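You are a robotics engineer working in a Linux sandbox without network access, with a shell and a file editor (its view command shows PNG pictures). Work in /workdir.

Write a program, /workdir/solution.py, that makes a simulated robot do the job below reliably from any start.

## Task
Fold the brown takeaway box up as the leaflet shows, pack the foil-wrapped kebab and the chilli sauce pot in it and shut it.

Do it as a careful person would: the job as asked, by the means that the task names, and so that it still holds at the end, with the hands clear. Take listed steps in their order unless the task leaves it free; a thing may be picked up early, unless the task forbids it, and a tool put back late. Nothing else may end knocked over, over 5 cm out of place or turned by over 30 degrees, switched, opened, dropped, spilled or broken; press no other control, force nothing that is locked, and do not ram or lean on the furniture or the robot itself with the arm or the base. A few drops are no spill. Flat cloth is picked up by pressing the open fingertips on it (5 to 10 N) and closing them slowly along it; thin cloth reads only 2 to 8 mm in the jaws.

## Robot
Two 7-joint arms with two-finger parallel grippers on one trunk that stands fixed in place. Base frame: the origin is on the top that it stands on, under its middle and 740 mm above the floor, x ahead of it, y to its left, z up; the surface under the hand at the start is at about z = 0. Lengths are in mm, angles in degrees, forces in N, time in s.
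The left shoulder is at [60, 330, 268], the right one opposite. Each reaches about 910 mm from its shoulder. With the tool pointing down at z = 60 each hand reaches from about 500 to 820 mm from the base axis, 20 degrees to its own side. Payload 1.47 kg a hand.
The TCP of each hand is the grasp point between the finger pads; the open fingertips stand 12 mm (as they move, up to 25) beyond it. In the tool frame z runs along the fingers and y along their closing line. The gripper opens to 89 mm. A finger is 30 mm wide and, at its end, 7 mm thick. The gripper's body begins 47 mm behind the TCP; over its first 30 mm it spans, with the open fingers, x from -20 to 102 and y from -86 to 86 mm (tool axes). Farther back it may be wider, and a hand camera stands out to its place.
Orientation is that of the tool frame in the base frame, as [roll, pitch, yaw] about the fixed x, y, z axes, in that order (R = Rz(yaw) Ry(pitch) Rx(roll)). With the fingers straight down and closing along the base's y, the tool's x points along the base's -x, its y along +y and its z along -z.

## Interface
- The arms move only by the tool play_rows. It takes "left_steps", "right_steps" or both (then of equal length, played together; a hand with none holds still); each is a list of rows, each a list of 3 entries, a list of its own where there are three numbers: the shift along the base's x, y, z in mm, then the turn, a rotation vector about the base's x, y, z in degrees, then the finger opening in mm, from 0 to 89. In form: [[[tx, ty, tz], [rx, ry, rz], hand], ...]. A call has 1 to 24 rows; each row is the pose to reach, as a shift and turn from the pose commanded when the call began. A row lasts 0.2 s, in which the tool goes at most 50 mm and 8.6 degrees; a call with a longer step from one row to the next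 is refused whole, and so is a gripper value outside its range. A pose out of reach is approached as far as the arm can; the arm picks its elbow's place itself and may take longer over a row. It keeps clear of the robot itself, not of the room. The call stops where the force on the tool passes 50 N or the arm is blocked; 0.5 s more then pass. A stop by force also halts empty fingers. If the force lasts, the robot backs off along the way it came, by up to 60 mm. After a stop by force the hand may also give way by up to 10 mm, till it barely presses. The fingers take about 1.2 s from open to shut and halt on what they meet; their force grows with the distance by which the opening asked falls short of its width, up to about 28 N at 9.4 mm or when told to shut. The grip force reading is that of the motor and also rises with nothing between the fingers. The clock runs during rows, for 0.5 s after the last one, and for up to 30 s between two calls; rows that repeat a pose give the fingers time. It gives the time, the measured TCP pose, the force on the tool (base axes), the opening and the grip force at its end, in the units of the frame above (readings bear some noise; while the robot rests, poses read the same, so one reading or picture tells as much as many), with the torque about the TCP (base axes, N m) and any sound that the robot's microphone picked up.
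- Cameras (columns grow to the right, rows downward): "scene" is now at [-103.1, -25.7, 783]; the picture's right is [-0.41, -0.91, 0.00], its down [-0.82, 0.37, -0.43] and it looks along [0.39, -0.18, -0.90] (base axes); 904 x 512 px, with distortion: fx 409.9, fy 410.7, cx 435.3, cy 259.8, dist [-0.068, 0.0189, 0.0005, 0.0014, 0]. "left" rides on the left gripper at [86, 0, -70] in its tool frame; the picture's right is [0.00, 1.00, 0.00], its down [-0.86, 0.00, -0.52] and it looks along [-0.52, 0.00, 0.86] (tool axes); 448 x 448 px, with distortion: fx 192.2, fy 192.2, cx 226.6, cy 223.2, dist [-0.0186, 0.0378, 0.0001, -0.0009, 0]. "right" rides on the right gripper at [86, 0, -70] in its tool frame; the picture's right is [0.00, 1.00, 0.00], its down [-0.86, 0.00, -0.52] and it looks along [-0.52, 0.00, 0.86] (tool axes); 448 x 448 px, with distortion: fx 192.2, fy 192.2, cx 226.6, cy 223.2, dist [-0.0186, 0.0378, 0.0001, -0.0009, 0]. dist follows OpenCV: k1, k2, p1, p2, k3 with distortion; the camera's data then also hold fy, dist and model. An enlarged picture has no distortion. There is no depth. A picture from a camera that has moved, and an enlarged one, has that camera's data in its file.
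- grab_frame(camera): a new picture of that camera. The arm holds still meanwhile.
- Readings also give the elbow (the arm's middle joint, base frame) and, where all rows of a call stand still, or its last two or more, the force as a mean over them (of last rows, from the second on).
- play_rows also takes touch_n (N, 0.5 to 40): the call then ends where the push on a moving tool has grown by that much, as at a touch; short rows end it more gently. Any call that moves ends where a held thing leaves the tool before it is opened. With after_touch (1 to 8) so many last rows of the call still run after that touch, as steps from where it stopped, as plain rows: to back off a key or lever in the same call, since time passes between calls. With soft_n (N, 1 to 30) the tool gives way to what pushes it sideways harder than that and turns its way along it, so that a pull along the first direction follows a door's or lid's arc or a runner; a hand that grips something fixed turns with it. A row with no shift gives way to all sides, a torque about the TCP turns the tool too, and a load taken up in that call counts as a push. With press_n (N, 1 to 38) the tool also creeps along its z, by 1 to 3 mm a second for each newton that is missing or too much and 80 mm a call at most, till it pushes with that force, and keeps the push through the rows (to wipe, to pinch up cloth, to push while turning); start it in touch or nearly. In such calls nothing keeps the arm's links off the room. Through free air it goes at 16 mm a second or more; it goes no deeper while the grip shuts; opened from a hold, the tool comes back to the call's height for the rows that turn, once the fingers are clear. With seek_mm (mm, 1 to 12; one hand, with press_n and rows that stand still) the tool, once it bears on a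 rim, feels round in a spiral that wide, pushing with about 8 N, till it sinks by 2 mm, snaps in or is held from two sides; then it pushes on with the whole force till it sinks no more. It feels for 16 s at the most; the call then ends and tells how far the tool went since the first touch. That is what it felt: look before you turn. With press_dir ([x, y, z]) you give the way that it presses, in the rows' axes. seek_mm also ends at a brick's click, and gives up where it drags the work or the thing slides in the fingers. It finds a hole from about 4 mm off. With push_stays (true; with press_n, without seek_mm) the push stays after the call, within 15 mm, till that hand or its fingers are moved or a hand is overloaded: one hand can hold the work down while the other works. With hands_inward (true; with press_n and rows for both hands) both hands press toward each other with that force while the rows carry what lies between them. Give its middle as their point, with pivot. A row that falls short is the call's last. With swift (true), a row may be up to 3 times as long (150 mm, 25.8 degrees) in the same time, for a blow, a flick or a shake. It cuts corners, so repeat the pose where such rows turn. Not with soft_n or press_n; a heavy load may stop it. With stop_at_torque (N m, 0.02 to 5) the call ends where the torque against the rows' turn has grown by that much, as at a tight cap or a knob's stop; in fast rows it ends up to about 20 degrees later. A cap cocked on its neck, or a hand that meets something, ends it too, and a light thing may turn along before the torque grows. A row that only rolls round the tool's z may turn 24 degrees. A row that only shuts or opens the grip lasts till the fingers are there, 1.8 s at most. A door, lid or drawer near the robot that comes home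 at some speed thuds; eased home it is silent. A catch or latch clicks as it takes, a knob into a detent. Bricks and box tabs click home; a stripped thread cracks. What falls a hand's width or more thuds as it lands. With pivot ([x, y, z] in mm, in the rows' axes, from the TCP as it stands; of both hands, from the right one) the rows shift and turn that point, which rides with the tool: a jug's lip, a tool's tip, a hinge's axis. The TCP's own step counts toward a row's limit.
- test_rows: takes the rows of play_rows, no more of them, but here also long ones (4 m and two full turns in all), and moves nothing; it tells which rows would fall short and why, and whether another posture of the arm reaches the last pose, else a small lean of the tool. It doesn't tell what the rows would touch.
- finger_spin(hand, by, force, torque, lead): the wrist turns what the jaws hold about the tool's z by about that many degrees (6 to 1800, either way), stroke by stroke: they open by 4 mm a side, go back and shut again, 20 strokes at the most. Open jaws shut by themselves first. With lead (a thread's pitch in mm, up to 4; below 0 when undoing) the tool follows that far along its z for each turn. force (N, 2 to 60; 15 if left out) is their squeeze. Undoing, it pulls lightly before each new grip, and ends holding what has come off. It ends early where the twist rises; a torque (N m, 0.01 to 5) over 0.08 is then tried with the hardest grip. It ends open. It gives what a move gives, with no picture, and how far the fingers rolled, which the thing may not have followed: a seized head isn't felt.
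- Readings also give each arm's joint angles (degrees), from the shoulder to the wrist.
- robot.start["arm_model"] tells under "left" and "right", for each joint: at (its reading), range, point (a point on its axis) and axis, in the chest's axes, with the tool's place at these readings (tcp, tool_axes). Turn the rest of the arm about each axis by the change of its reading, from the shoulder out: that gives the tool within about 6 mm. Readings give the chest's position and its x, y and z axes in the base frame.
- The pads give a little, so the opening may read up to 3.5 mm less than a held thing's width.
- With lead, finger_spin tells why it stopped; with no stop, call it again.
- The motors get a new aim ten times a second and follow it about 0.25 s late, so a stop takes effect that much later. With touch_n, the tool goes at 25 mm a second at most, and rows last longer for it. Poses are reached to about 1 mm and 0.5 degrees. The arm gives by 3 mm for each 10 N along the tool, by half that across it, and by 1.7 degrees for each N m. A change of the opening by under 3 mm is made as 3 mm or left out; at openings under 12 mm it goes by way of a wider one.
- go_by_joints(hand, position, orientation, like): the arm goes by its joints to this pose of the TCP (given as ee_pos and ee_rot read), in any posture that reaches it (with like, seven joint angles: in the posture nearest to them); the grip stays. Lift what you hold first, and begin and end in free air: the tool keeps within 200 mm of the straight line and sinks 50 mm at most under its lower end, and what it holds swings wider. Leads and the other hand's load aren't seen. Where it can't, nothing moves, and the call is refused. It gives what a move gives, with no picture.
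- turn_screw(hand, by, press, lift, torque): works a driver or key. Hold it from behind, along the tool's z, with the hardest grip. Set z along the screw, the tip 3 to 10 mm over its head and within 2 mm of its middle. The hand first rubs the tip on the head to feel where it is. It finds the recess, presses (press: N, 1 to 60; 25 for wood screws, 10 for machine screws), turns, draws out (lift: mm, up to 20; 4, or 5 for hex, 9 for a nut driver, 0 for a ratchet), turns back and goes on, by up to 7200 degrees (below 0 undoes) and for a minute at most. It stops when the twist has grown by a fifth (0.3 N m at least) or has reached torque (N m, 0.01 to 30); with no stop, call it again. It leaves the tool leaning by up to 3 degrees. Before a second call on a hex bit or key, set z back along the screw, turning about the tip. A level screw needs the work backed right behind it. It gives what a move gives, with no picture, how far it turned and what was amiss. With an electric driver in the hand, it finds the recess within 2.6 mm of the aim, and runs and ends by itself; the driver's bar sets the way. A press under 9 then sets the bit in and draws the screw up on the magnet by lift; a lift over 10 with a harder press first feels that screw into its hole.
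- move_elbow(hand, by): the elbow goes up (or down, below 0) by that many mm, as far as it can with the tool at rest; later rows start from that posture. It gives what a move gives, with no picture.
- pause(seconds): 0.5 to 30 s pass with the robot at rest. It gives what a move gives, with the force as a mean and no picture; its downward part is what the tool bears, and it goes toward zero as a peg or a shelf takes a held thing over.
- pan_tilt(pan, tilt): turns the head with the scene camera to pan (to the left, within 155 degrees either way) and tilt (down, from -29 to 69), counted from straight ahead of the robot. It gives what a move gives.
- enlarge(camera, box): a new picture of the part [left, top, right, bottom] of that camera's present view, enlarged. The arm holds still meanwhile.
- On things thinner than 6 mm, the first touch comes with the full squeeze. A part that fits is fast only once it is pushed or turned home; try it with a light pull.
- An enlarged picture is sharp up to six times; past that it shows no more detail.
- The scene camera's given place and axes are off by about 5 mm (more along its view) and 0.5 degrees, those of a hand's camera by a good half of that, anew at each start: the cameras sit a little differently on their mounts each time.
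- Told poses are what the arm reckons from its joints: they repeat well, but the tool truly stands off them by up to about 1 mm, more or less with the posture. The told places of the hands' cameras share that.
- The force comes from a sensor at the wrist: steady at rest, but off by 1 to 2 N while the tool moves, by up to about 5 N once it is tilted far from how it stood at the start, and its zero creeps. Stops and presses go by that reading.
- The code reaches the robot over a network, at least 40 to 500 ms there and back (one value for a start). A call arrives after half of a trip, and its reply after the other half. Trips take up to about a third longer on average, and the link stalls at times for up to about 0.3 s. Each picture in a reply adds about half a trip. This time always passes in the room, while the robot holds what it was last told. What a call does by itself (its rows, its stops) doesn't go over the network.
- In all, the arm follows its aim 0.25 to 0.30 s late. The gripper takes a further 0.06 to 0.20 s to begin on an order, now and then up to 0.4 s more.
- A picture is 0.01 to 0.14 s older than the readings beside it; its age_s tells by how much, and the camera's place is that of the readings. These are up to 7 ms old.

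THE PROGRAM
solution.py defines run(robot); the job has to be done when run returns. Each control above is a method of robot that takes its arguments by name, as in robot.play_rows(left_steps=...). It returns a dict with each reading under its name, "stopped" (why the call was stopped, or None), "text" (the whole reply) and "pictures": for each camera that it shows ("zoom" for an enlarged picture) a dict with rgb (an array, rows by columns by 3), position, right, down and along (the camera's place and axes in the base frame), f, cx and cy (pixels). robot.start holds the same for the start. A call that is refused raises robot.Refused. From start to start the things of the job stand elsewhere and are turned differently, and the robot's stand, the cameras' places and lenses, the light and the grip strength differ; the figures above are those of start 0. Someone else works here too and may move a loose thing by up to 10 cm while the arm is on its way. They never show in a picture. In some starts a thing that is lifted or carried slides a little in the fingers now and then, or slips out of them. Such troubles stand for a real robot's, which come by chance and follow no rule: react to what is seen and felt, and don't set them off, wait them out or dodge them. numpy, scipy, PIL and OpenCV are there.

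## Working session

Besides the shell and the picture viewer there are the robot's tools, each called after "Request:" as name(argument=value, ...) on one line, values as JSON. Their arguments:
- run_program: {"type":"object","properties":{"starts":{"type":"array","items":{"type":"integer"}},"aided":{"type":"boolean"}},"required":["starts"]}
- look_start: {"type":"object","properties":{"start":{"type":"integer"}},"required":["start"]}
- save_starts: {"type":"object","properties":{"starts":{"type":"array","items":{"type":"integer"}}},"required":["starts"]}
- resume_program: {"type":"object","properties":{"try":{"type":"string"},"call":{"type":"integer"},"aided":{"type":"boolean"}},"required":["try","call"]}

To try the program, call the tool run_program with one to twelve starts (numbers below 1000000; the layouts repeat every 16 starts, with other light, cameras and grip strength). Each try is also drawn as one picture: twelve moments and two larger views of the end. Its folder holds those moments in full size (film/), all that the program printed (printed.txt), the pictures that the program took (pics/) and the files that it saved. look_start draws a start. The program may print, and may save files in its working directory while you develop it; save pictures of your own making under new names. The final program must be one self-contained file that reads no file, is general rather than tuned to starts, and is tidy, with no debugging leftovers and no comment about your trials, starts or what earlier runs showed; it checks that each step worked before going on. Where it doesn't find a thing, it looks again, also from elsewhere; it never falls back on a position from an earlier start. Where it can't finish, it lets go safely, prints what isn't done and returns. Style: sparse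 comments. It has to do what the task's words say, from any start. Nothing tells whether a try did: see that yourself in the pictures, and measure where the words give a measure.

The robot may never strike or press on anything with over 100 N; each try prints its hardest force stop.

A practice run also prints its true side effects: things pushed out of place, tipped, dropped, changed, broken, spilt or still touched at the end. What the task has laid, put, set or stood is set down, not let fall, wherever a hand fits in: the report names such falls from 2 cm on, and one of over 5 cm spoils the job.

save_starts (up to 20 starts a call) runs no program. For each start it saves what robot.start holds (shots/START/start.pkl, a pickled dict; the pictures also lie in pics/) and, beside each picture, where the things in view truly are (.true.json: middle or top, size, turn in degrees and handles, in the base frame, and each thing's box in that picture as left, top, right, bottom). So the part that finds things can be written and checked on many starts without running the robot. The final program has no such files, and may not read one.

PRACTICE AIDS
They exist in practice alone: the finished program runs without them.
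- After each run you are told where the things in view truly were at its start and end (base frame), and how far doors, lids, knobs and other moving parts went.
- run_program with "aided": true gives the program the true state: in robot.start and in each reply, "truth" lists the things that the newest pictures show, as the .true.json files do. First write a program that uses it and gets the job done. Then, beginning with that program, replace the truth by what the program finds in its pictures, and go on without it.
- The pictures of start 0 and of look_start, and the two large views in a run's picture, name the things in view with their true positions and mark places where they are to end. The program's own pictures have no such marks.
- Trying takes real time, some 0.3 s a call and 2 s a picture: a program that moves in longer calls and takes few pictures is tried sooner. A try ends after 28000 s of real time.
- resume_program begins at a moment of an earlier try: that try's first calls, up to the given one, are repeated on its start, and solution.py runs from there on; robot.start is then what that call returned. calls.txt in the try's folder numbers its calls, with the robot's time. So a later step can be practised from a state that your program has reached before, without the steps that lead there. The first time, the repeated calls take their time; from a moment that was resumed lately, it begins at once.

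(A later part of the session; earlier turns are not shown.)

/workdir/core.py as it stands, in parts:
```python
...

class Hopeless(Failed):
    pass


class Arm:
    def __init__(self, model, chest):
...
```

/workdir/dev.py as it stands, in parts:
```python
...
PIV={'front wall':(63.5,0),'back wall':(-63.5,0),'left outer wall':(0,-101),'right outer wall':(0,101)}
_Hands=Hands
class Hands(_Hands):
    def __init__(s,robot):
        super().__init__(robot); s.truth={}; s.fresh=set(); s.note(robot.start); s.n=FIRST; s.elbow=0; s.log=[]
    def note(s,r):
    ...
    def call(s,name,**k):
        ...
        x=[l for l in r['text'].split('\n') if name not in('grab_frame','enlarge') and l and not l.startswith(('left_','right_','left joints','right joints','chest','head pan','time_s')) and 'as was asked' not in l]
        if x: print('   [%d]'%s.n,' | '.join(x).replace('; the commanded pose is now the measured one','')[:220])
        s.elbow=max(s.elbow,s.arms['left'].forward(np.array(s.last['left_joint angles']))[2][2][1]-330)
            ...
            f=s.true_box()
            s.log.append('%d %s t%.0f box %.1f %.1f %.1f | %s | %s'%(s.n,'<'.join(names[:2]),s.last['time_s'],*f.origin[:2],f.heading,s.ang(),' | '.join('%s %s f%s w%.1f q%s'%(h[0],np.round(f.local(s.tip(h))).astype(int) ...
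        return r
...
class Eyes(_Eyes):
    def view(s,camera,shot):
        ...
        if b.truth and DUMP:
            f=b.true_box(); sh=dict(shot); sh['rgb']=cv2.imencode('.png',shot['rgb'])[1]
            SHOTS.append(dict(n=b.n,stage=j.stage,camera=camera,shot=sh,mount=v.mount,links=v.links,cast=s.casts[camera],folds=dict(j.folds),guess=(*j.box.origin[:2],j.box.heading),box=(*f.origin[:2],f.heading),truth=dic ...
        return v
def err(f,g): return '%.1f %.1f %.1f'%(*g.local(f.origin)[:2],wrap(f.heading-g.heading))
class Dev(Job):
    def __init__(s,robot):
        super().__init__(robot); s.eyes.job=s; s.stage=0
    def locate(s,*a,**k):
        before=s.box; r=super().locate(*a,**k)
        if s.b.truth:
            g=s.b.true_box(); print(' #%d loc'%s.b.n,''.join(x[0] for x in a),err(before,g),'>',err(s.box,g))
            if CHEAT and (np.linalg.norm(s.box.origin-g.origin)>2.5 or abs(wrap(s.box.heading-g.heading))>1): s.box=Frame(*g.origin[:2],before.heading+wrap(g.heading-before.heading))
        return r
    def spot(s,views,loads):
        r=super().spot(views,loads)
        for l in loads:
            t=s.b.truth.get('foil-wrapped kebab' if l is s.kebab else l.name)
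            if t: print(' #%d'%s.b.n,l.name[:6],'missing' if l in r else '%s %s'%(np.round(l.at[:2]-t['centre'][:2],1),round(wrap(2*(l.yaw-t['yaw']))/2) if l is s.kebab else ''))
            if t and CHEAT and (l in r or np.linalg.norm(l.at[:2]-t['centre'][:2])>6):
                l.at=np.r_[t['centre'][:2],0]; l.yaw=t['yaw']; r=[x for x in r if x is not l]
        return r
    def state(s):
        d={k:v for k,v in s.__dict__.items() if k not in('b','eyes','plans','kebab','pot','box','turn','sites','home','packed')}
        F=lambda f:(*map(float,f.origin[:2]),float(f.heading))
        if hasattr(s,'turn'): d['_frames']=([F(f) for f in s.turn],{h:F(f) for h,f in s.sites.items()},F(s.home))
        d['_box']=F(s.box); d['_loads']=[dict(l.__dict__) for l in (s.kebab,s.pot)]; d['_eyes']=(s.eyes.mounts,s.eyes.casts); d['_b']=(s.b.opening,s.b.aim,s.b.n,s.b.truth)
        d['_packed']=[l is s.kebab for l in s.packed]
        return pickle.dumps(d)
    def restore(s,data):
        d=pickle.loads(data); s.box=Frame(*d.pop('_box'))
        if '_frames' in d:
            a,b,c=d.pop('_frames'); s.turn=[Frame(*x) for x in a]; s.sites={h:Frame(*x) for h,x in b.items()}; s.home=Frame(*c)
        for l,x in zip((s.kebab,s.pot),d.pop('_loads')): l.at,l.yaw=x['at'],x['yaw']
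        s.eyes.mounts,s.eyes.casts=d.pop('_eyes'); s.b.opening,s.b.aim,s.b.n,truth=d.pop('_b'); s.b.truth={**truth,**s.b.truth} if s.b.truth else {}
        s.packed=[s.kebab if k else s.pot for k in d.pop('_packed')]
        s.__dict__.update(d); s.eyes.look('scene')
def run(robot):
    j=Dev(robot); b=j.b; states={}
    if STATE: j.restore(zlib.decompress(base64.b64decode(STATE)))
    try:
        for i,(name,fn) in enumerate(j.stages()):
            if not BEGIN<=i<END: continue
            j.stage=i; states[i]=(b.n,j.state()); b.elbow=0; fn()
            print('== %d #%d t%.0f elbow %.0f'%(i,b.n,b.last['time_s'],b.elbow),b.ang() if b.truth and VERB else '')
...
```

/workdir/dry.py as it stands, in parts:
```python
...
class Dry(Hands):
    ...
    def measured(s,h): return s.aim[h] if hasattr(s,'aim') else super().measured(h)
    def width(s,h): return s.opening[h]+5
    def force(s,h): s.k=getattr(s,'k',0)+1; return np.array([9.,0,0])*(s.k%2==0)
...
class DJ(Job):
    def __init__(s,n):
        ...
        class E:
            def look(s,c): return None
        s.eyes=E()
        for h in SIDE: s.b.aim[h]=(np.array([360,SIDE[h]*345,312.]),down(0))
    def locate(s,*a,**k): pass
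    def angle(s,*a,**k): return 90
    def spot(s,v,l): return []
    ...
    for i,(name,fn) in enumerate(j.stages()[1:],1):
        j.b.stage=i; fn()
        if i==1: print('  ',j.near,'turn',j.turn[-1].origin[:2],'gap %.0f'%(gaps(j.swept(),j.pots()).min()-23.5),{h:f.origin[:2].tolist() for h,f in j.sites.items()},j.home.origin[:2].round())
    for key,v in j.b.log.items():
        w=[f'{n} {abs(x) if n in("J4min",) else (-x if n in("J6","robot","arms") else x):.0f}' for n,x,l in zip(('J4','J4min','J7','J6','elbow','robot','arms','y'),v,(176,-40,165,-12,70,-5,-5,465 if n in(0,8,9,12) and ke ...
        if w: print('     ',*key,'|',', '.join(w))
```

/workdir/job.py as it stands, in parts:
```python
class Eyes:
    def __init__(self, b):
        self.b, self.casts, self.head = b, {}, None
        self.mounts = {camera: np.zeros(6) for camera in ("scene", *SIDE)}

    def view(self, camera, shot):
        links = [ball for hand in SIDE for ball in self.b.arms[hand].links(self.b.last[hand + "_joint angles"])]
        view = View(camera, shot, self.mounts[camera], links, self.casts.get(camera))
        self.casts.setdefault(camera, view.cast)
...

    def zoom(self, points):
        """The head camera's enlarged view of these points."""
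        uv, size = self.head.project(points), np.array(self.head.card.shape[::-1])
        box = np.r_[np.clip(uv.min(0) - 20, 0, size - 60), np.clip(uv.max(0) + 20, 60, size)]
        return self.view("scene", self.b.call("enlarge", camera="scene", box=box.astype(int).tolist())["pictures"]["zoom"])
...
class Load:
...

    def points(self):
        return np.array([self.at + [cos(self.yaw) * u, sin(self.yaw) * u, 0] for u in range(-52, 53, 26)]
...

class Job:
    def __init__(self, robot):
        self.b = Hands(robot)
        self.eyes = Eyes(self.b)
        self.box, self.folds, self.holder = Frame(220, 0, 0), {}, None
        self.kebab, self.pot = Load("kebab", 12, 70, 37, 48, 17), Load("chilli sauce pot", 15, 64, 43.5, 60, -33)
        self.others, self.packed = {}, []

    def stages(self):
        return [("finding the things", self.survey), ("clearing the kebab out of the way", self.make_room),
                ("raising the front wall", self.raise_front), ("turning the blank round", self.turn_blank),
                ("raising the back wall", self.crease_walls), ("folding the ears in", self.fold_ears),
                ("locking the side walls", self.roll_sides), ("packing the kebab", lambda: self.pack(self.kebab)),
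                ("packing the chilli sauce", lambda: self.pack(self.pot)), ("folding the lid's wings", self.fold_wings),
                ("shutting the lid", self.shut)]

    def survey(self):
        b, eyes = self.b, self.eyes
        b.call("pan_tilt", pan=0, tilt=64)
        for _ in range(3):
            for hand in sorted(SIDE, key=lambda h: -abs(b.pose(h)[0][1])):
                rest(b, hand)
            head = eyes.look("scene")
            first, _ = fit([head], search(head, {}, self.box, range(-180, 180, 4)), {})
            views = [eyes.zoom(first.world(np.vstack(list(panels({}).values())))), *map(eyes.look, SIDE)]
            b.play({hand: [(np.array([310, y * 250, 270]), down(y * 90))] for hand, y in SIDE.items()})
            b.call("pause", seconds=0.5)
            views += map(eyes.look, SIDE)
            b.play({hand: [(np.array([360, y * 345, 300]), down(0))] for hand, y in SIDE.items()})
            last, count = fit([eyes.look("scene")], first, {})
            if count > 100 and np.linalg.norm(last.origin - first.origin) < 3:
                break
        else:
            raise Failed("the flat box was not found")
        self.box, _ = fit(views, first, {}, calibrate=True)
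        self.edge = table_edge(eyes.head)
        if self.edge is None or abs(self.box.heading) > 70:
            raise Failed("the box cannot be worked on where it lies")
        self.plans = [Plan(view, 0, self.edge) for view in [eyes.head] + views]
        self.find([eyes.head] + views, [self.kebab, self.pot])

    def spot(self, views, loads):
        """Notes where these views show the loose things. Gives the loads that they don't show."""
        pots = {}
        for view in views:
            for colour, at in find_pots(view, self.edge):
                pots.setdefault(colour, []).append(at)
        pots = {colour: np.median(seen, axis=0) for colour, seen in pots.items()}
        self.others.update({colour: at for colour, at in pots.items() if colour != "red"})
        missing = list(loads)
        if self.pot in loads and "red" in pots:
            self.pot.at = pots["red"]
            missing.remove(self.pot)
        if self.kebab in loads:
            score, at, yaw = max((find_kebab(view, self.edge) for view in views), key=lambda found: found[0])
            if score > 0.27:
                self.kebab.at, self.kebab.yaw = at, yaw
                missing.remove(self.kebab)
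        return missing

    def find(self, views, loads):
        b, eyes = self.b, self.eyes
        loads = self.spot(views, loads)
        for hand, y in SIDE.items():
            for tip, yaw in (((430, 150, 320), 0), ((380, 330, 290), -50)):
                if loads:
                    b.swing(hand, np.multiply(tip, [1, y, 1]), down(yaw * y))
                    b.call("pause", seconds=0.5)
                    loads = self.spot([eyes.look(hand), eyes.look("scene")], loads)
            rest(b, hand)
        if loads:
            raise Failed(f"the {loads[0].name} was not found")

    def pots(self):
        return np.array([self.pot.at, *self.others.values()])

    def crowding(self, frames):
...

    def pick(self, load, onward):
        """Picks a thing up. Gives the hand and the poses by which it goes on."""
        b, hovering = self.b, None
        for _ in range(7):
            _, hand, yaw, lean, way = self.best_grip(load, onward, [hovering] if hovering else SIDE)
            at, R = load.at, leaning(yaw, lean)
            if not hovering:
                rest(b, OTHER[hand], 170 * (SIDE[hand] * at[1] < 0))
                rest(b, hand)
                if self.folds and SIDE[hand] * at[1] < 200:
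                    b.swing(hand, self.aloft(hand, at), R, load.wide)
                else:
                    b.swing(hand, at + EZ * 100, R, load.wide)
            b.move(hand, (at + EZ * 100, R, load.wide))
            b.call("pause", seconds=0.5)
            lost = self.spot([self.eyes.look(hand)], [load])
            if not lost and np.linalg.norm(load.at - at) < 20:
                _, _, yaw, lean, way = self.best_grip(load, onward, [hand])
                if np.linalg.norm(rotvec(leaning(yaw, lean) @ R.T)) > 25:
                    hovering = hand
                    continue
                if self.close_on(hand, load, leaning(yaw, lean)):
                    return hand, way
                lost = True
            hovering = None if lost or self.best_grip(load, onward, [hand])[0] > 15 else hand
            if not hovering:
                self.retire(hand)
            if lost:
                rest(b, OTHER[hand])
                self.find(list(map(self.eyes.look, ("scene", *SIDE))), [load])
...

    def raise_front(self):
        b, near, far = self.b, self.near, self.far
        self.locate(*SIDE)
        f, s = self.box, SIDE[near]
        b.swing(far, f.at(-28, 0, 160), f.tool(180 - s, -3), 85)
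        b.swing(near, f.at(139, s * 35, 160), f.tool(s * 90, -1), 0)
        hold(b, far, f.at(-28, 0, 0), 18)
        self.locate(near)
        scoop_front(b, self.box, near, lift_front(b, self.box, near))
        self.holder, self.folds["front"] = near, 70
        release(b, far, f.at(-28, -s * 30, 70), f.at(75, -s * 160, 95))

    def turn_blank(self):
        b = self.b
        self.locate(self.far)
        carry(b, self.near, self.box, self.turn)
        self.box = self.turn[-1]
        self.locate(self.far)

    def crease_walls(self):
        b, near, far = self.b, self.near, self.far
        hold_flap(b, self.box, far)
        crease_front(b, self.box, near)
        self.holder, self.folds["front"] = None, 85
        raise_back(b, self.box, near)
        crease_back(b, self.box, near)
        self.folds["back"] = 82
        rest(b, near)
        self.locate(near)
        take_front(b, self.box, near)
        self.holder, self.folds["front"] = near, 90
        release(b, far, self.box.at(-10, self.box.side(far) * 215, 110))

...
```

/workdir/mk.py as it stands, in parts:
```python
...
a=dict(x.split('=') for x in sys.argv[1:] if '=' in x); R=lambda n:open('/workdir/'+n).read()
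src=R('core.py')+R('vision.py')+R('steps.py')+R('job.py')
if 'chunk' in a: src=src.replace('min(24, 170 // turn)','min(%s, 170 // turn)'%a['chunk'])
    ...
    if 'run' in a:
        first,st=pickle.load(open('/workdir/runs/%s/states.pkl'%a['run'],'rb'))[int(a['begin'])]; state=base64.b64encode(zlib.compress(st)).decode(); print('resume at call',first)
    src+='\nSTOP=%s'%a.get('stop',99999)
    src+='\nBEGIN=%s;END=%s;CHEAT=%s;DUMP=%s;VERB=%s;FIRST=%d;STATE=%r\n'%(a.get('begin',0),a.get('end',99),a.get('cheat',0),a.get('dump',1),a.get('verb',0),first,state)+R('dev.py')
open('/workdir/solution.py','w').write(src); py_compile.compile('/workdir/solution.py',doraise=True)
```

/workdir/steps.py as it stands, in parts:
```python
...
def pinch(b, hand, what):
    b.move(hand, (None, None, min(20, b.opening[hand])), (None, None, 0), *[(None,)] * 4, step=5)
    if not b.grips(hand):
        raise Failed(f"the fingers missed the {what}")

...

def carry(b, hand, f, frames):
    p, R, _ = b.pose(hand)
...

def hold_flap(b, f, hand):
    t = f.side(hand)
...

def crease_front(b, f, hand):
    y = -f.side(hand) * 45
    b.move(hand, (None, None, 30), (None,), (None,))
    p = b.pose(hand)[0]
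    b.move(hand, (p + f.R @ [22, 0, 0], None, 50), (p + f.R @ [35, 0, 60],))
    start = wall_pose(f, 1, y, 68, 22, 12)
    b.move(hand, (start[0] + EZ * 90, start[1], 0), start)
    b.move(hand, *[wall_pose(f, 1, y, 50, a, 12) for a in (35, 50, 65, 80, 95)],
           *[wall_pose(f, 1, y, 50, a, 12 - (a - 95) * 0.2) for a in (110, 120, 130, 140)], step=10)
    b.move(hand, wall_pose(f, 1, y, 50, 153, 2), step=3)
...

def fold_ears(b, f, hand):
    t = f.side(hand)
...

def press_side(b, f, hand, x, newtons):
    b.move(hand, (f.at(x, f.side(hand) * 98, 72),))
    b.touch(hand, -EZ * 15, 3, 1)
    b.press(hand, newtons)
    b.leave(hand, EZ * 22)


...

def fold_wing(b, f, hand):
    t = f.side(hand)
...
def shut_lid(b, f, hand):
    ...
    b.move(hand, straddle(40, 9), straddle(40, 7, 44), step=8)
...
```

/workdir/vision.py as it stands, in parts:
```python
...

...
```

```bash
cd /workdir && python3 - <<'EOF'
import re
s=open('steps.py').read()
s=s.replace('''    if not b.grips(hand):
        raise Failed(f"the fingers missed the {what}")''','''    if not b.grips(hand) or b.width(hand) > 5:
        raise Failed(f"the fingers missed the {what}")''')
s=s.replace('''    b.move(hand, *[straddle(lid, 15) for lid in range(96, 47, -8)], step=10)
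    b.move(hand, straddle(40, 9), straddle(40, 7, 44), step=8)
    b.move(hand, bent(40, 62, 43), bent(40, 75, 41), bent(39, 90, 38), bent(37, 102, 35), bent(33, 109, 32), step=6)
''','''    b.move(hand, *[straddle(lid, 15) for lid in range(96, 47, -8)], straddle(38, 9), straddle(28, 6), step=10)
    b.move(hand, straddle(28, 6, 40), (None,), (None,), step=5)
    b.move(hand, bent(34, 62, 43), bent(36, 75, 41), bent(37, 90, 38), bent(37, 102, 35), bent(33, 109, 32), step=6)
''')
s=s.replace('''def crease_front(b, f, hand):
    y = -f.side(hand) * 45
    b.move(hand, (None, None, 30), (None,), (None,))
    p = b.pose(hand)[0]
    b.move(hand, (p + f.R @ [22, 0, 0], None, 50), (p + f.R @ [35, 0, 60],))
    start = wall_pose(f, 1, y, 68, 22, 12)
    b.move(hand, (start[0] + EZ * 90, start[1], 0), start)
''','''def crease_front(b, f, hand):
    y = -f.side(hand) * 45
    start = wall_pose(f, 1, y, 68, 22, 12)
    if b.grips(hand):
        b.move(hand, (None, None, 30), (None,), (None,))
        p = b.pose(hand)[0]
        b.move(hand, (p + f.R @ [22, 0, 0], None, 50), (p + f.R @ [35, 0, 60],))
    b.move(hand, (start[0] + EZ * 90, start[1], 0), start)
''')
s=s.replace('''def fold_ears(b, f, hand):''','''def bend_ears(b, f, hand):''').replace('def fold_wing(b, f, hand):','def bend_wing(b, f, hand):')
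s=s.replace('''def press_side(b, f, hand, x, newtons):
    b.move(hand, (f.at(x, f.side(hand) * 98, 72),))
    b.touch(hand, -EZ * 15, 3, 1)
    b.press(hand, newtons)
    b.leave(hand, EZ * 22)
''','''def press_side(b, f, hand, x, newtons):
    b.move(hand, (f.at(x, f.side(hand) * 98, 72),))
    b.touch(hand, -EZ * 15, 3, 1)
    b.press(hand, newtons)
    b.leave(hand, EZ * 22)
''')
s+='''

def withdraw(b, hand):
    """Frees a hand from whatever it was doing."""
    b.sync(hand)
    if b.grips(hand):
        b.move(hand, (None, None, min(89, max(40, b.width(hand) + 12))), (None,), (None,))
    tip, R, _ = b.pose(hand)
    if tip[2] < 230:
        tip = tip - 70 * R[:, 2]
        b.move(hand, (tip,), step=12)
        b.move(hand, (np.array([max(tip[0], 200), tip[1], 280]),), step=20)
    rest(b, hand)
'''
open('steps.py','w').write(s)

s=open('job.py').read()
head=s[:s.index('class Job:')]
head=head.replace('''        self.b, self.casts, self.head = b, {}, None
''','''        self.b, self.casts, self.head, self.bias = b, {}, None, np.zeros(3)
''').replace('''        view = View(camera, shot, self.mounts[camera], links, self.casts.get(camera))''','''        shot = dict(shot, position=np.array(shot["position"]) - self.bias)
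        view = View(camera, shot, self.mounts[camera], links, self.casts.get(camera))''').replace('uv.min(0) - 20','uv.min(0) - 35').replace('uv.max(0) + 20','uv.max(0) + 35')
head=head.replace('''    def zoom(self, points):
        """The head camera's enlarged view of these points."""
        uv, size = self.head.project(points), np.array(self.head.card.shape[::-1])
''','''    def all_round(self):
        return [self.look(camera) for camera in self.mounts]

    def zoom(self, f, folds):
        """The head camera's enlarged view of the box."""
        uv, size = self.head.project(f.world(np.vstack(list(panels(folds).values())))), np.array(self.head.card.shape[::-1])
''')
def part(a,b): return s[s.index('    def '+a):s.index('    def '+b)]
body='''class Job:
    def __init__(self, robot):
        self.b = Hands(robot)
        self.eyes = Eyes(self.b)
        self.box, self.folds = Frame(220, 0, 0), {}
        self.kebab, self.pot = Load("kebab", 12, 70, 37, 48, 17), Load("chilli sauce pot", 15, 64, 43.5, 60, -33)
        self.others = {}
        self.holder = self.pinner = self.carrier = None

    def stages(self):
        return [("finding the things", self.survey),
                ("lifting the front wall", self.raise_front),
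                ("turning the blank round", self.turn_blank),
                ("creasing the front wall", self.fold_front),
                ("raising the back wall", self.fold_back),
                ("folding the first ears in", lambda: self.fold_ears(self.far)),
                ("folding the other ears in", lambda: self.fold_ears(self.near)),
                ("locking the first side wall", lambda: self.lock_side(self.near)),
                ("locking the other side wall", lambda: self.lock_side(self.far)),
                ("packing the kebab", lambda: self.pack(self.kebab)),
                ("packing the chilli sauce", lambda: self.pack(self.pot)),
                ("folding the lid's first wing", lambda: self.fold_wing(self.far)),
                ("folding the lid's other wing", lambda: self.fold_wing(self.near)),
                ("folding the tuck flap", self.fold_tuck),
                ("shutting the lid", self.shut)]

    def let_go(self):
        b, carrier = self.b, self.carrier
        self.holder = self.pinner = self.carrier = None
        for hand in sorted(SIDE, key=lambda h: np.linalg.norm(b.force(h)) > 8):
            try:
                if hand == carrier and b.grips(hand):
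                    b.sync(hand)
                    b.touch(hand, -EZ * (b.tip(hand)[2] - 8), 2.5, 3)
                withdraw(b, hand)
            except Failed as problem:
                print(f"The {hand} hand could not withdraw: {problem}.")

    def survey(self):
        b, eyes = self.b, self.eyes
        b.call("pan_tilt", pan=0, tilt=64)
        for hand in sorted(SIDE, key=lambda h: -abs(b.pose(h)[0][1])):
            rest(b, hand)
        head = eyes.look("scene")
        first, _ = fit([head], search(head, {}, self.box, range(-180, 180, 4)), {})
        views = [eyes.zoom(first, {}), *map(eyes.look, SIDE)]
        b.play({hand: [(np.array([310, y * 250, 270]), down(y * 90))] for hand, y in SIDE.items()})
        b.call("pause", seconds=0.5)
        views += map(eyes.look, SIDE)
        b.play({hand: [(np.array([360, y * 345, 300]), down(0))] for hand, y in SIDE.items()})
        last, share = fit([eyes.look("scene")], first, {})
        if share < 0.5 or not last.near(first, 3, 1.5):
            raise Failed("the flat box was not found, or it was moved meanwhile")
        self.box, _ = fit(views, first, {}, calibrate=True)
        self.edge = table_edge(eyes.head)
        if self.edge is None or abs(self.box.heading) > 80:
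            raise Failed("the box cannot be worked on where it lies")
        self.plans = [Plan(view, 0, self.edge) for view in [eyes.head] + views]
        self.find([eyes.head] + views, [self.kebab, self.pot])

    def locate(self, *hands):
        """Finds the box anew, with the head's camera and those of these hands. Gives their views."""
        eyes, guess = self.eyes, self.box
        for attempt in range(3):
            if attempt:
                head = eyes.look("scene")
                guess, _ = fit([head], search(head, self.folds, self.box, self.box.heading + np.arange(-48, 49, 4)), self.folds)
            views = [eyes.zoom(guess, self.folds), *map(eyes.look, hands)]
            box, share = fit(views, guess, self.folds)
            if share > 0.75 - 0.1 * attempt and box.near(guess, 12, 6):
                self.box = box
                return views
        raise Failed("the box was lost from sight")

    def confirm(self, views, problem, *faults):
        """Fails if one of these faulty folds matches the views clearly better, and takes it as the box's state."""
        options = [self.folds] + [{**self.folds, **fault} for fault in faults]
        scores = likeness(views, self.box, options)
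        if scores.max() > scores[0] + 150:
            self.folds = options[np.argmax(scores)]
            raise Failed(problem)

'''
spot=part('spot','find').replace('''        missing = list(loads)
''','''        missing = list(loads)
''')
body+=spot+part('find','pots')+part('pots','pick')
body+='''    def pick(self, load, onward):
        """Picks a thing up. Gives the hand and the poses by which it goes on."""
        b, hovering = self.b, None
        for _ in range(7):
            _, hand, yaw, lean, way = self.best_grip(load, onward, [hovering] if hovering else SIDE)
            at, R = load.at, leaning(yaw, lean)
            if not hovering:
                rest(b, OTHER[hand], 170 * (SIDE[hand] * at[1] < 0))
                rest(b, hand)
                b.swing(hand, self.aloft(hand, at) if self.behind_lid(hand, at) else at + EZ * 100, R, load.wide)
            b.move(hand, (at + EZ * 100, R, load.wide))
            b.call("pause", seconds=0.5)
            lost = self.spot([self.eyes.look(hand)], [load])
            if not lost and np.linalg.norm(load.at - at) < 20:
                _, _, yaw, lean, way = self.best_grip(load, onward, [hand])
                if np.linalg.norm(rotvec(leaning(yaw, lean) @ R.T)) > 25:
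                    hovering = hand
                    continue
                if self.close_on(hand, load, leaning(yaw, lean)):
                    return hand, way
                lost = True
            hovering = None if lost or self.best_grip(load, onward, [hand])[0] > 15 else hand
            if not hovering:
                self.retire(hand)
            if lost:
                self.find(self.eyes.all_round(), [load])
        raise Failed(f"the {load.name} could not be picked up")

'''
body+=part('close_on','retire')
body+='''    def behind_lid(self, hand, at):
        return self.folds.get("back") and SIDE[hand] * at[1] < 200

    def aloft(self, hand, at):
        """A point near this one, but above the lid and well within reach."""
        return np.array([max(at[0], 220), np.clip(at[1], SIDE[hand] * 330 - 560, SIDE[hand] * 330 + 560), 300])

    def retire(self, hand):
        tip = self.b.pose(hand)[0]
        if self.behind_lid(hand, tip):
            self.b.move(hand, (self.aloft(hand, tip),))
        rest(self.b, hand)
        rest(self.b, OTHER[hand])

    def bring(self, load, onward):
        """Carries a thing and sets it down. Gives the hand, and whether the thing stayed in it."""
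        b = self.b
        hand, way = self.pick(load, onward)
        self.carrier, end = hand, way[-1][0]
        try:
            b.shift(hand, EZ * (way[0][0][2] - load.z), step=15, loaded=True)
            b.move(hand, *way[:-1], step=20, turn=6, loaded=True)
            kept = b.grips(hand)
            if kept:
                b.move(hand, (end - EZ * 2, way[-1][1]), step=4, touch_n=2.5, loaded=True)
        except Slipped:
            kept = False
        if kept:
            b.move(hand, (None, None, load.loose), (None,), (None,))
            load.at, load.yaw = end * [1, 1, 0], split(way[-1][1])[1]
        self.carrier = None
        b.shift(hand, EZ * max(0, 100 - b.pose(hand)[0][2]))
        return hand, kept

    def make_room(self):
        """Moves the kebab if it lies where the blank will sweep."""
        kebab = self.kebab
        for _ in range(4):
            views = self.locate(*SIDE)
            self.find([self.eyes.look("scene")] + views, [kebab, self.pot])
            self.plan()
            if gaps(self.swept(), kebab.points()).min() > 28:
                return
            spot, axis = self.parking()

            def onward(hand, yaw, lean):
                start, end = kebab.at + EZ * 52, spot + EZ * 52
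                return [[(skirt(start, end), leaning(yaw, lean)), (end, R), (spot + EZ * 24, R), (spot + EZ * kebab.z, R)]
                        for R in (leaning(axis, lean), leaning(axis + 180, lean))]

            self.retire(self.bring(kebab, onward)[0])
        raise Failed("the kebab is still in the way")

'''
body+=part('parking','locate')
body+='''    def raise_front(self):
        self.make_room()
        b, near, far = self.b, self.near, self.far
        f, s = self.box, SIDE[near]
        b.swing(far, f.at(-28, 0, 160), f.tool(180 - s, -3), 85)
        b.swing(near, f.at(139, s * 35, 160), f.tool(s * 90, -1), 0)
        hold(b, far, f.at(-28, 0, 0), 18)
        self.locate(near)
        if not self.box.near(f, 8, 3):
            raise Failed("the blank was moved")
        self.folds["front"] = 20
        scoop_front(b, self.box, near, lift_front(b, self.box, near))
        self.holder, self.folds["front"] = near, 70
        release(b, far, f.at(-28, -s * 30, 70), f.at(75, -s * 160, 95))

    def turn_blank(self):
        b, goal = self.b, self.turn[-1]
        self.locate(self.far)
        if not self.holder:
            regrip_front(b, self.box, self.near)
            self.holder = self.near
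            self.locate(self.far)
        start = self.box
        nearest = np.argmin([np.linalg.norm(f.origin - start.origin) + 3 * abs(wrap(f.heading - start.heading)) for f in self.turn])
        try:
            carry(b, self.near, start, self.turn[nearest:], self)
        finally:
            self.box = self.carried(self.near)
        self.locate(self.far)
        if not self.box.near(goal, 25, 8):
            raise Failed("the blank did not follow the hand")
'''
open('tmp/job_head.py','w').write(head); open('tmp/job_body.py','w').write(body)
EOF
cat /tmp/c.py; cat kin.py
```

```text
exec(open('/workdir/ld.py').read())
np.set_printoptions(precision=1,suppress=True,linewidth=200)
for run in ('045_start1','049_start1'):
  for d in shots(run):
    if d['n'] in (4,5,6,10,51,238,239,240,245,259,260,261,292,311):
        v=V(d); T=d['truth']; out=[]
        for c,at in find_pots(v,385):
            t=T[{'red':'chilli sauce pot','green':'pickle pot','white':'garlic sauce pot'}[c]]; out.append('%s %s'%(c,at[:2]-t['centre'][:2]))
        if d['n']>230:
            r=foil_in_box(v,Frame(d['box'][0]+1,d['box'][1]-2.8,d['box'][2])); t=T['foil-wrapped kebab']
            if r: out.append('foil %s %.0f'%(r[0][:2]-t['centre'][:2],wrap(2*(r[1]-t['yaw']))/2))
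        print(d['n'],d['camera'],out)
import pickle,numpy as np
exec(open('/workdir/core.py').read())
S=pickle.load(open('/workdir/shots/1/start.pkl','rb'))
ARM={h:Arm(S['arm_model'][h],np.array(S['chest position'])) for h in SIDE}
def Q(h,tip,R,op=0):
    p=tip-R[:,2]*tip_length(op); q=ARM[h].posture(p,R); e=np.linalg.norm(ARM[h].forward(q)[0]-p)
    return np.round(q).astype(int).tolist(),('MISS %.0f'%e if e>1 else '')
```

```bash
cd /workdir && python3 - <<'EOF'
head=open('tmp/job_head.py').read(); body=open('tmp/job_body.py').read()
def cut(s,a,b,new):
    i=s.index('    def '+a); j=s.index('    def '+b) if b else len(s)
    return s[:i]+new+s[j:]
body=body.replace('''        self.others = {}
        self.holder = self.pinner = self.carrier = None
''','''        self.others, self.holds = {}, {}
''')
body=cut(body,'let_go','survey','''    def let_go(self):
        b, holds, self.holds = self.b, self.holds, {}
        for hand in sorted(SIDE, key=lambda h: h in holds.values()):
            try:
                b.sync(hand)
                if hand == holds.get("load") and b.grips(hand):
                    b.touch(hand, -EZ * (b.tip(hand)[2] - 8), 3, 3)
                withdraw(b, hand)
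            except Failed as problem:
                print(f"The {hand} hand could not withdraw: {problem}.")

''')
body=cut(body,'spot','find','''    def spot(self, views, loads):
        """Notes where these views show the loose things. Gives the loads that they don't show."""
        pots = {}
        for view in views:
            for colour, at in find_pots(view, self.edge):
                pots.setdefault(colour, []).append(at)
        pots = {colour: np.median(seen, axis=0) for colour, seen in pots.items()}
        self.others.update({colour: at for colour, at in pots.items()
                            if colour != "red" and np.linalg.norm(at - self.others.get(colour, at)) < 120})
        missing = [load for load in loads if not self.in_box(views[0], load)]
        if self.pot in missing and "red" in pots:
            self.pot.at = pots["red"]
            missing.remove(self.pot)
        if self.kebab in missing:
            score, at, yaw = max((find_kebab(view, self.edge) for view in views), key=lambda found: found[0])
            if score > 0.27:
                self.kebab.at, self.kebab.yaw = at, yaw
                missing.remove(self.kebab)
        return missing

    def in_box(self, view, load):
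        """Notes the load's place if this view shows it in the box."""
        if self.folds.get("back") != 90:
            return False
        if load is self.kebab:
            seen = foil_in_box(view, self.box)
        else:
            seen = [(at, 0) for colour, at in find_pots(view, self.box.origin[0] + 110) if colour == "red"]
        for at, yaw in seen:
            if (np.abs(self.box.local(at)) < [HALF_X, HALF_Y, 1]).all():
                load.at, load.yaw = at, yaw
                return True
        return False

''')
body=cut(body,'bring','make_room','''    def bring(self, load, onward):
        """Carries a thing and sets it down, or takes it back if something is in its way there."""
        b = self.b
        hand, way = self.pick(load, onward)
        self.holds["load"], (start, R, _) = hand, b.pose(hand)
        way = [(start, R), (start + EZ * 40, R), *way]
        try:
            for _, *path, (end, R) in (way, way[::-1]):
                b.move(hand, *path, step=18, turn=6, loaded=True)
                if not b.grips(hand):
                    raise Slipped
                if not b.move(hand, (end + EZ * 10,), step=4, touch_n=4, loaded=True):
                    break
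            b.touch(hand, -EZ * 12, 2.5, 1)
            b.move(hand, (None, None, load.loose), (None,), (None,))
            load.at, load.yaw = end * [1, 1, 0], split(R)[1]
        except Slipped:
            print(f"The {load.name} slipped from the fingers.")
        del self.holds["load"]
        b.shift(hand, EZ * max(0, 100 - b.pose(hand)[0][2]))
        self.retire(hand)

''')
body=body.replace('''            views = self.locate(*SIDE)
            self.find([self.eyes.look("scene")] + views, [kebab, self.pot])
''','''            views = [self.eyes.look("scene"), *self.locate(*SIDE)]
            self.spot(views, [self.pot])
            self.find(views, [kebab])
''').replace('self.retire(self.bring(kebab, onward)[0])','self.bring(kebab, onward)')
body=cut(body,'raise_front',None,'''    def raise_front(self):
        self.make_room()
        b, near, far = self.b, self.near, self.far
        f, s = self.box, SIDE[near]
        b.swing(far, f.at(-28, 0, 160), f.tool(180 - s, -3), 85)
        b.swing(near, f.at(139, s * 35, 160), f.tool(s * 90, -1), 0)
        hold(b, far, f.at(-28, 0, 0), 18)
        self.holds["base"] = far
        self.locate(near)
        if not self.box.near(f, 8, 3):
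            raise Failed("the blank was moved")
        self.folds["front"] = 20
        scoop_front(b, self.box, near, lift_front(b, self.box, near))
        self.holds, self.folds["front"] = {"front": near}, 70
        release(b, far, f.at(-28, -s * 30, 70), f.at(75, -s * 160, 95))

    def carry(self, frames):
        """Slides the box through these poses by its front wall."""
        b, hand = self.b, self.holds["front"]
        tip, R, _ = b.pose(hand)
        local, tool = self.box.local(tip), self.box.R.T @ R
        try:
            b.move(hand, *[(f.at(*local), f.R @ tool) for f in frames], step=15, turn=5, loaded=True)
        finally:
            tip, R, _ = b.pose(hand)
            self.box = Frame(*(tip - R @ tool.T @ local)[:2], bearing(R @ tool[0]))
        self.locate(OTHER[hand])

    def turn_blank(self):
        b, hand, goal = self.b, self.near, self.turn[-1]
        self.locate(self.far)
        if not self.holds:
            hinge = np.array([HALF_X, SIDE[hand] * 35, 0])
            tip, R, opening = wall_pad(self.box, SIDE[hand], hinge, 80, 22, 20, 55)
            b.swing(hand, tip + EZ * 100, R, opening)
            scoop_front(b, self.box, hand, hinge)
            self.holds["front"] = hand
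            self.locate(self.far)
        start = self.box
        self.carry(self.turn[np.argmin([abs(wrap(f.heading - start.heading)) + np.linalg.norm(f.origin - start.origin)
                                        for f in self.turn]):])
        if not self.box.near(goal, 20, 5):
            raise Failed("the blank did not follow the hand")
        if cos(goal.heading - start.heading) < -0.5 and self.box.near(goal, 10, 1):
            # A half turn shows the offset that the cameras share twice over.
            spread = np.eye(2) - (goal.R @ start.R.T)[:2, :2]
            self.eyes.bias[:2] += np.linalg.solve(spread, (self.box.origin - goal.origin)[:2])

    def pin_flap(self):
        if "flap" not in self.holds:
            self.locate(self.far)
            hold_flap(self.b, self.box, self.far)
            self.holds["flap"] = self.far

    def fold_front(self):
        self.pin_flap()
        crease_front(self.b, self.box, self.near)
        self.holds, self.folds["front"] = {"flap": self.far}, 85

    def fold_back(self):
        self.pin_flap()
        if self.folds.get("back", 0) < 60:
            raise_back(self.b, self.box, self.near)
            self.folds["back"] = 45
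            crease_back(self.b, self.box, self.near)
            self.folds["back"] = 82
            rest(self.b, self.near)
        self.confirm(self.locate(self.near), "the back wall did not stay up", {"back": 0}, {"back": 45})

    def place(self, hand, site):
        """Takes the box to a site by its front wall, and keeps hold of it."""
        b, other = self.b, OTHER[hand]
        if not self.holds:
            self.locate(*SIDE)
        if self.holds.get("front") != hand:
            take_front(b, self.box, hand)
            if "front" in self.holds:
                drop_front(b, self.box, other)
            if "flap" in self.holds:
                release(b, other, self.box.at(-10, self.box.side(other) * 215, 110))
            self.holds, self.folds["front"] = {"front": hand}, 90
        elif self.box.near(site, 6, 2.5):
            return
        rest(b, other)
        for _ in range(3):
            self.carry([site])
            if self.box.near(site, 6, 2.5):
                return
        raise Failed("the box did not follow the hand")

    def fold_ears(self, hand):
        self.place(OTHER[hand], self.sites[hand])
        ears = [(name, self.box.side(hand)) for name in ("front ear", "back ear")]
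        bend_ears(self.b, self.box, hand)
        self.folds.update(dict.fromkeys(ears, 90))
        rest(self.b, hand)
        self.confirm(self.locate(hand), "an ear did not stay folded", *[{ear: angle} for ear in ears for angle in (-12, 40)])

    def lock_side(self, hand):
        b, t = self.b, self.box.side(hand)
        locked, sprung = {("side", t): 90, ("inner", t): 90, "back": 90}, {("side", t): 41, ("inner", t): 50}
        self.place(OTHER[hand], self.sites[hand])
        if self.folds.get(("side", t)) != 90:
            right_back(b, self.box, hand)
            self.folds.update(sprung)
            b.clicks = 0
            if not roll_side(b, self.box, hand):
                raise Failed("the inner wall did not roll over")
            for x in (10, 35, -10):
                press_side(b, self.box, hand, x, 10)
                if b.clicks > 1:
                    break
            self.folds.update(locked)
            b.move(hand, (self.box.at(20, t * 200, 150),))
            rest(b, hand)
        self.confirm(self.locate(hand), "the side wall sprang back", sprung)

    def settle(self):
        """Leaves the box where it is packed and shut, with both hands free. Gives views of it."""
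        if not self.holds:
            views = self.locate(*SIDE)
            if self.box.near(self.home, 25, 8):
                return views
        hand = self.holds.get("front", self.near)
        self.place(hand, self.home)
        drop_front(self.b, self.box, hand)
        self.holds = {}
        rest(self.b, hand)
        return self.locate(*SIDE)

    def pack(self, load):
        def onward(hand, yaw, lean):
            f, low = self.box, load.z + 40
            t, (x, y, _) = f.side(hand), f.local(load.at)
            last = 0 if load is self.pot else -t * 90
            R, middle = (leaning(f.heading + camera, lean) for camera in (last, last * 2 / 3 - t * 30))
            if abs(x) < HALF_X and abs(y) < HALF_Y:
                way = [(f.at(x, y, 97), leaning(yaw, lean))]
            elif t * y > 150:
                gate, turned = f.at(-10, t * 265, low), leaning(f.heading - t * 80, lean)
                way = [(skirt(load.at + EZ * low, gate), leaning(yaw, lean)), (gate, turned),
                       (f.at(0, t * 225, 100), turned), (f.at(30, t * 130, 100), middle)]
            else:
                way = [(f.at(130, np.sign(y) * 140, z), R) for z in (low, 100)]
            return [way + [(f.at(load.x, 0, 97), R), (f.at(load.x, 0, load.z + CARD), R)]]

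        for _ in range(5):
            if self.in_box(self.settle()[0], load) and load.lies_well(self.box):
                return
            self.bring(load, onward)
        raise Failed(f"the {load.name} does not lie in the box as it should")

    def fold_wing(self, hand):
        b, wing = self.b, ("wing", self.box.side(hand))
        if not self.holds:
            self.settle()
        take_tuck(b, self.box, OTHER[hand])
        if self.holds:
            drop_tuck(b, self.box, hand)
        self.holds = {"tuck": OTHER[hand]}
        bend_wing(b, self.box, hand)
        self.folds[wing] = 93
        rest(b, hand)
        self.confirm(self.locate(hand), "the wing did not stay folded", {wing: 0}, {wing: 50})

    def pin_rim(self):
        if "tuck" in self.holds:
            hand = self.holds.pop("tuck")
            drop_tuck(self.b, self.box, hand)
            rest(self.b, hand)
        if "rim" not in self.holds:
            self.settle()
            pin_box(self.b, self.box, self.near)
            self.holds["rim"] = self.near
            self.locate(self.far)

    def fold_tuck(self):
        b, hand = self.b, self.far
        self.pin_rim()
        if not self.folds.get("tuck"):
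            take_tuck(b, self.box, hand, -90)
            crease_tuck(b, self.box, hand)
            self.folds.update(lid=-8, tuck=52)
            drop_tuck(b, self.box, hand)
            rest(b, hand)
        self.confirm(self.locate(hand), "the tuck flap did not stay folded", {"tuck": 0})

    def shut(self):
        b, near = self.b, self.near
        self.pin_rim()
        self.folds.update(lid=50, tuck=43)
        height = shut_lid(b, self.box, self.far)
        rest(b, self.far)
        release(b, self.holds.pop("rim"), self.box.at(5, self.box.side(near) * 170, 130))
        self.folds.update(lid=90, tuck=90)
        self.confirm(self.locate(*SIDE), "the lid sprang open", {"lid": 50, "tuck": 43}, {"lid": 70, "tuck": 60})
        if not 53 < height < 63:
            raise Failed("the lid did not go right down")
''')
head=head.replace('''    def points(self):''','''    def lies_well(self, f):
        x, y, _ = f.local(self.at)
        if self.name == "kebab":
            return 7 < x < 32 and abs(y) < 28 and abs(cos(self.yaw - f.heading)) < 0.2
        return x < -18

    def points(self):''')
open('job.py','w').write(head+body)
s=open('steps.py').read()
i=s.index('def carry'); j=s.index('def hold_flap'); s=s[:i]+s[j:]
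s=s.replace('''    b.sync(hand)
    if b.grips(hand):
        b.move(hand, (None, None, min(89''','''    if b.grips(hand):
        b.move(hand, (None, None, min(89''')
open('steps.py','w').write(s)
s=open('vision.py').read()
s=s.replace('''    """The middle and direction of the foil that shows within the box's rim, if any."""''','''    """The foil that shows within the box's rim, if any: [(middle, direction)]."""''')
s=s.replace('''    if 450 < len(points) < 1700:
        return points.mean(0), bearing(np.linalg.eigh(np.cov(points[:, :2].T))[1][:, 1])
''','''    if not 450 < len(points) < 1700:
        return []
    return [(points.mean(0), bearing(np.linalg.eigh(np.cov(points[:, :2].T))[1][:, 1]))]
''').replace('POT_RADIUS + 1.5','POT_RADIUS + 4')
open('vision.py','w').write(s)
s=open('core.py').read()
s=s.replace('''class Hopeless(Failed):
    pass


''','')
open('core.py','w').write(s)
open('main.py','w').write('''
    def complete(self, name, stage):
        for _ in range(3):
            try:
                stage()
                return True
            except Failed as problem:
                print(f"While {name}: {problem}.")
                self.let_go()
        return False


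def run(robot):
    job = Job(robot)
    stages = job.stages()
    while stages and job.complete(*stages[0]):
        del stages[0]
    if stages:
        print("Not done: " + ", ".join(name for name, _ in stages) + ".")
''')
# dev
s=open('dev.py').read()
s=s.replace(",holder=j.holder))",",holds=dict(j.holds)))").replace("f=b.true_box(); sh=dict(shot);","f=b.true_box(); sh=dict(v.shot);")
s=s.replace("""        if x: print('   [%d]'%s.n,' | '.join(x).replace('; the commanded pose is now the measured one','')[:220])""",
"""        if x: (LOG if all('click' in l or 'held thing left' in l for l in x) else SAY)('   [%d]'%s.n,' | '.join(x).replace('; the commanded pose is now the measured one','')[:220])""")
s=s.replace("s.elbow=0; s.log=[]","s.elbow=0; s.log=LINES").replace("_Hands=Hands\n","""LINES=[]
def LOG(*a): LINES.append(' '.join(map(str,a)))
def SAY(*a): LOG(*a); print(*a)
_Hands=Hands
""")
s=s.replace("""'%s %s f%s w%.1f q%s'%(h[0],np.round(f.local(s.tip(h))).astype(int).tolist(),np.round(s.force(h)@f.R,1).tolist(),s.width(h),""","""'%s %s f%s w%.1f m%s q%s'%(h[0],np.round(f.local(s.tip(h))).astype(int).tolist(),np.round(s.force(h)@f.R,1).tolist(),s.width(h),np.round(s.last[h+'_wrist_torque'],2).tolist(),""")
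i=s.index('def err(')
s=s[:i]+'''def err(f,g): return '%.1f %.1f %.1f'%(*g.local(f.origin)[:2],wrap(f.heading-g.heading))
_fit=fit; _likeness=likeness; LAST={}
def fit(*a,**k):
    r=_fit(*a,**k); LAST.setdefault('share',[]).append(round(r[1],2)); return r
def likeness(*a):
    r=_likeness(*a); LOG('  likeness',np.round(r[1:]-r[0]).tolist()); return r
_shut=shut_lid
def shut_lid(*a):
    h=_shut(*a); LOG('  height %.1f'%h); return h
class Dev(Job):
    def __init__(s,robot):
        super().__init__(robot); s.eyes.job=s; s.stage=0
    def locate(s,*a,**k):
        before=s.box; LAST.clear()
        try: r=super().locate(*a,**k)
        finally:
            if s.b.truth:
                g=s.b.true_box(); bad=not s.box.near(g,4,1.5) or len(LAST['share'])>1
                (SAY if bad else LOG)(' #%d loc'%s.b.n,''.join(x[0] for x in a),err(before,g),'>',err(s.box,g),LAST['share'])
            else: LOG(' #%d loc'%s.b.n,err(s.box,before),LAST['share'])
        if CHEAT and not s.box.near(g,2.5,1): s.box=Frame(*g.origin[:2],before.heading+wrap(g.heading-before.heading))
        return r
    def note(s,l,missing,tag):
        t=s.b.truth.get('foil-wrapped kebab' if l is s.kebab else l.name)
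        if t:
            bad=not missing and np.linalg.norm(l.at[:2]-t['centre'][:2])>10
            (SAY if bad else LOG)(' #%d'%s.b.n,tag,l.name[:6],'missing' if missing else '%s %s'%(np.round(l.at[:2]-t['centre'][:2],1),round(wrap(2*(l.yaw-t['yaw']))/2) if l is s.kebab else ''))
        else: LOG(' #%d'%s.b.n,tag,l.name[:6],'missing' if missing else '%s %.0f'%(np.round(l.at[:2],1),l.yaw))
    def spot(s,views,loads):
        r=super().spot(views,loads)
        for l in loads: s.note(l,l in r,'spot')
        return r
    def in_box(s,view,l):
        r=super().in_box(view,l)
        if r: s.note(l,False,'inbox %s'%np.round(s.box.local(l.at)[:2]))
        return r
    def state(s):
        d={k:v for k,v in s.__dict__.items() if k not in('b','eyes','plans','kebab','pot','box','turn','sites','home')}
        F=lambda f:(*map(float,f.origin[:2]),float(f.heading))
        if hasattr(s,'turn'): d['_frames']=([F(f) for f in s.turn],{h:F(f) for h,f in s.sites.items()},F(s.home))
        d['_box']=F(s.box); d['_loads']=[dict(l.__dict__) for l in (s.kebab,s.pot)]; d['_eyes']=(s.eyes.mounts,s.eyes.casts,s.eyes.bias); d['_b']=(s.b.opening,s.b.aim,s.b.n,s.b.truth)
        return pickle.dumps(d)
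    def restore(s,data):
        d=pickle.loads(data); s.box=Frame(*d.pop('_box'))
        if '_frames' in d:
            a,b,c=d.pop('_frames'); s.turn=[Frame(*x) for x in a]; s.sites={h:Frame(*x) for h,x in b.items()}; s.home=Frame(*c)
        for l,x in zip((s.kebab,s.pot),d.pop('_loads')): l.at,l.yaw=x['at'],x['yaw']
        s.eyes.mounts,s.eyes.casts,s.eyes.bias=(*d.pop('_eyes'),np.zeros(3))[:3]; s.b.opening,s.b.aim,s.b.n,truth=d.pop('_b'); s.b.truth={**truth,**s.b.truth} if s.b.truth else {}
        s.__dict__.update(d); s.eyes.look('scene')
        for t in(-1,1):
            if ('ears',t) in s.folds: s.folds['front ear',t]=s.folds['back ear',t]=s.folds.pop(('ears',t)); s.folds['inner',t]=s.folds.get(('side',t),0)
def run(robot):
    j=Dev(robot); b=j.b; states={}
    if STATE: j.restore(zlib.decompress(base64.b64decode(STATE)))
    try:
        for i,(name,fn) in enumerate(j.stages()):
            if not BEGIN<=i<END: continue
            j.stage=i; states[i]=(b.n,j.state()); b.elbow=0
            for attempt in range(TRIES):
                try: fn(); break
                except Failed as e:
                    SAY('!! %d #%d'%(i,b.n),e,'@',traceback.extract_tb(e.__traceback__)[-1].name,b.ang() if b.truth else '')
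                    if TRIES>1: j.let_go()
            else: SAY('GAVE UP'); break
            (SAY if VERB else LOG)('== %d #%d t%.0f elbow %.0f'%(i,b.n,b.last['time_s'],b.elbow),b.ang() if b.truth else '',np.round(j.eyes.bias,1) if i==2 else '')
        else: states[END]=(b.n,j.state()); SAY('DONE #%d t%.0f'%(b.n,b.last['time_s']))
    except Exception:
        SAY(''.join(traceback.format_exc().splitlines(True)[-12:]))
    pickle.dump(states,open('states.pkl','wb')); open('log.txt','w').write('\\n'.join(b.log))
    if SHOTS: pickle.dump(SHOTS,open('shots.pkl','wb'))
'''
open('dev.py','w').write(s)
s=open('mk.py').read()
s=s.replace("[int(a['begin'])]","[int(a.get('state',a['begin']))]").replace("src+='\\nSTOP=%s'%a.get('stop',99999)","src+='\\nSTOP=%s;TRIES=%s'%(a.get('stop',99999),a.get('tries',3))")
open('mk.py','w').write(s)
s=open('dry.py').read()
s=s.replace("    def locate(s,*a,**k): pass\n","    def locate(s,*a,**k): return [None]\n    def confirm(s,*a): pass\n    def in_box(s,v,l): return np.linalg.norm(l.at-s.box.origin)<80\n").replace("def width(s,h): return s.opening[h]+5","def width(s,h): return s.opening[h]+4.8").replace("        j.b.stage=i; fn()\n","        j.b.stage=i\n        try: fn()\n        except Failed as e: print('   FAILED',i,e)\n")
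open('dry.py','w').write(s)
EOF
python3 dry.py 1,0,13 2>&1 | tail -40; sed -i 's/if r: out.append(.foil %s %.0f.%(r\[0\]\[:2\]/if r: r=r[0]; out.append("foil %s %.0f"%(r[0][:2]/' /tmp/c.py; python3 /tmp/c.py
```

```text
LAYOUT 1
   kebab cost 3 ('right', 116, 10) to [310.0, -320.0, 12.0] -30
   left turn [295.  10.] gap 108 {'left': [345.0, -30.0], 'right': [345.0, 30.0]} [300.   3.]
Traceback (most recent call last):
  File "/workdir/dry.py", line 62, in <module>
    try: fn()
         ~~^^
  File "<string>", line 444, in turn_blank
AttributeError: 'E' object has no attribute 'bias'
4 scene []
5 scene []
6 left ['red [ 2.2 -4.1]', 'green [ 4.5 -5.1]', 'white [ 2.5 -5. ]']
10 left []
51 left []
238 scene ['foil [-2.  -5.5] 0']
239 left ['red [ 2.2 -3.7]', 'white [ 2.5 -5. ]', 'foil [-2.2  0.6] -1']
240 right ['foil [-2.8 -5. ] -0']
245 left ['red [ 2.1 -2.9]', 'white [ 2.5 -2.5]']
259 scene ['foil [-2.3 -5.7] 0']
260 left ['white [ 2.5 -5. ]', 'foil [-2.8  0.4] 0']
261 right ['foil [-3.4 -6.1] 0']
292 scene ['foil [-2.  -4.9] -0']
311 scene ['foil [-1.9 -4.9] -0']
```

```bash
cd /workdir && sed -i 's/            def look(s,c): return None/            bias=np.zeros(3)\n            def look(s,c): return None/' dry.py && python3 dry.py 1,0,13 2>&1 | tail -40; cat > /tmp/h.py <<'EOF'
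exec(open('/workdir/ld.py').read())
ims=[]
for d in shots('049_start1'):
    if d['n'] in (259,260):
        v=V(d); p=Plan(v,27,410); ims+=[v.rgb*200]
        m=np.dstack([p.red,p.pale|p.card,p.seen])*255; ims.append(m[90:,240:350][::-1,::-1]); print(p.red.sum()*6.25)
save('a',ims,4,330)
EOF
python3 /tmp/h.py
```

```text
LAYOUT 1
   kebab cost 3 ('right', 116, 10) to [310.0, -320.0, 12.0] -30
   left turn [295.  10.] gap 108 {'left': [345.0, -30.0], 'right': [345.0, 30.0]} [300.   3.]
   kebab cost 7 ('right', np.float64(-30.000000000000036), 10) to [283.0, 3.0, 14.0] 90
   chill cost 14 ('left', 45, 15) to [333.0, 3.0, 17.0] -180
      3 crease_front l | robot 1
      5 bend_ears r | elbow 72
      6 bend_ears l | elbow 72
LAYOUT 0
   right turn [295. -80.] gap 16 {'left': [345.0, -75.0], 'right': [345.0, -75.0]} [300. -27.]
   kebab cost 11 ('right', 22, 20) to [283.0, -27.0, 14.0] 90
   chill cost 15 ('right', 90, 20) to [333.0, -27.0, 17.0] 180
      3 hold_flap l | J6 12
      3 crease_front r | elbow 114, robot 1
      6 carry l | J7 170
      6 bend_ears r | elbow 74
      8 drop_front l | J7 170
LAYOUT 13
   kebab cost 11 ('left', 329, -20) to [300.0, -390.0, 12.0] -90
   left turn [295.  10.] gap 99 {'left': [295.0, -60.0], 'right': [295.0, 60.0]} [285.   3.]
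   kebab cost 10 ('right', np.float64(-90.00000000000001), 20) to [268.0, 3.0, 14.0] 90
   chill cost 18 ('left', 60, 15) to [318.0, 3.0, 17.0] -180
      1 release r | robot -5
      3 crease_front l | robot 1
      5 bend_ears r | J7 166, J6 10, elbow 95
      6 drop_front l | elbow 80
      6 bend_ears l | J7 166, J6 10, elbow 95
      7 roll_side l | J6 11, elbow 79
      8 drop_front r | elbow 80
      8 roll_side r | J6 11, elbow 79
      10 bring l | elbow 83
      13 drop_tuck r | elbow 75
687.5
0.0
```

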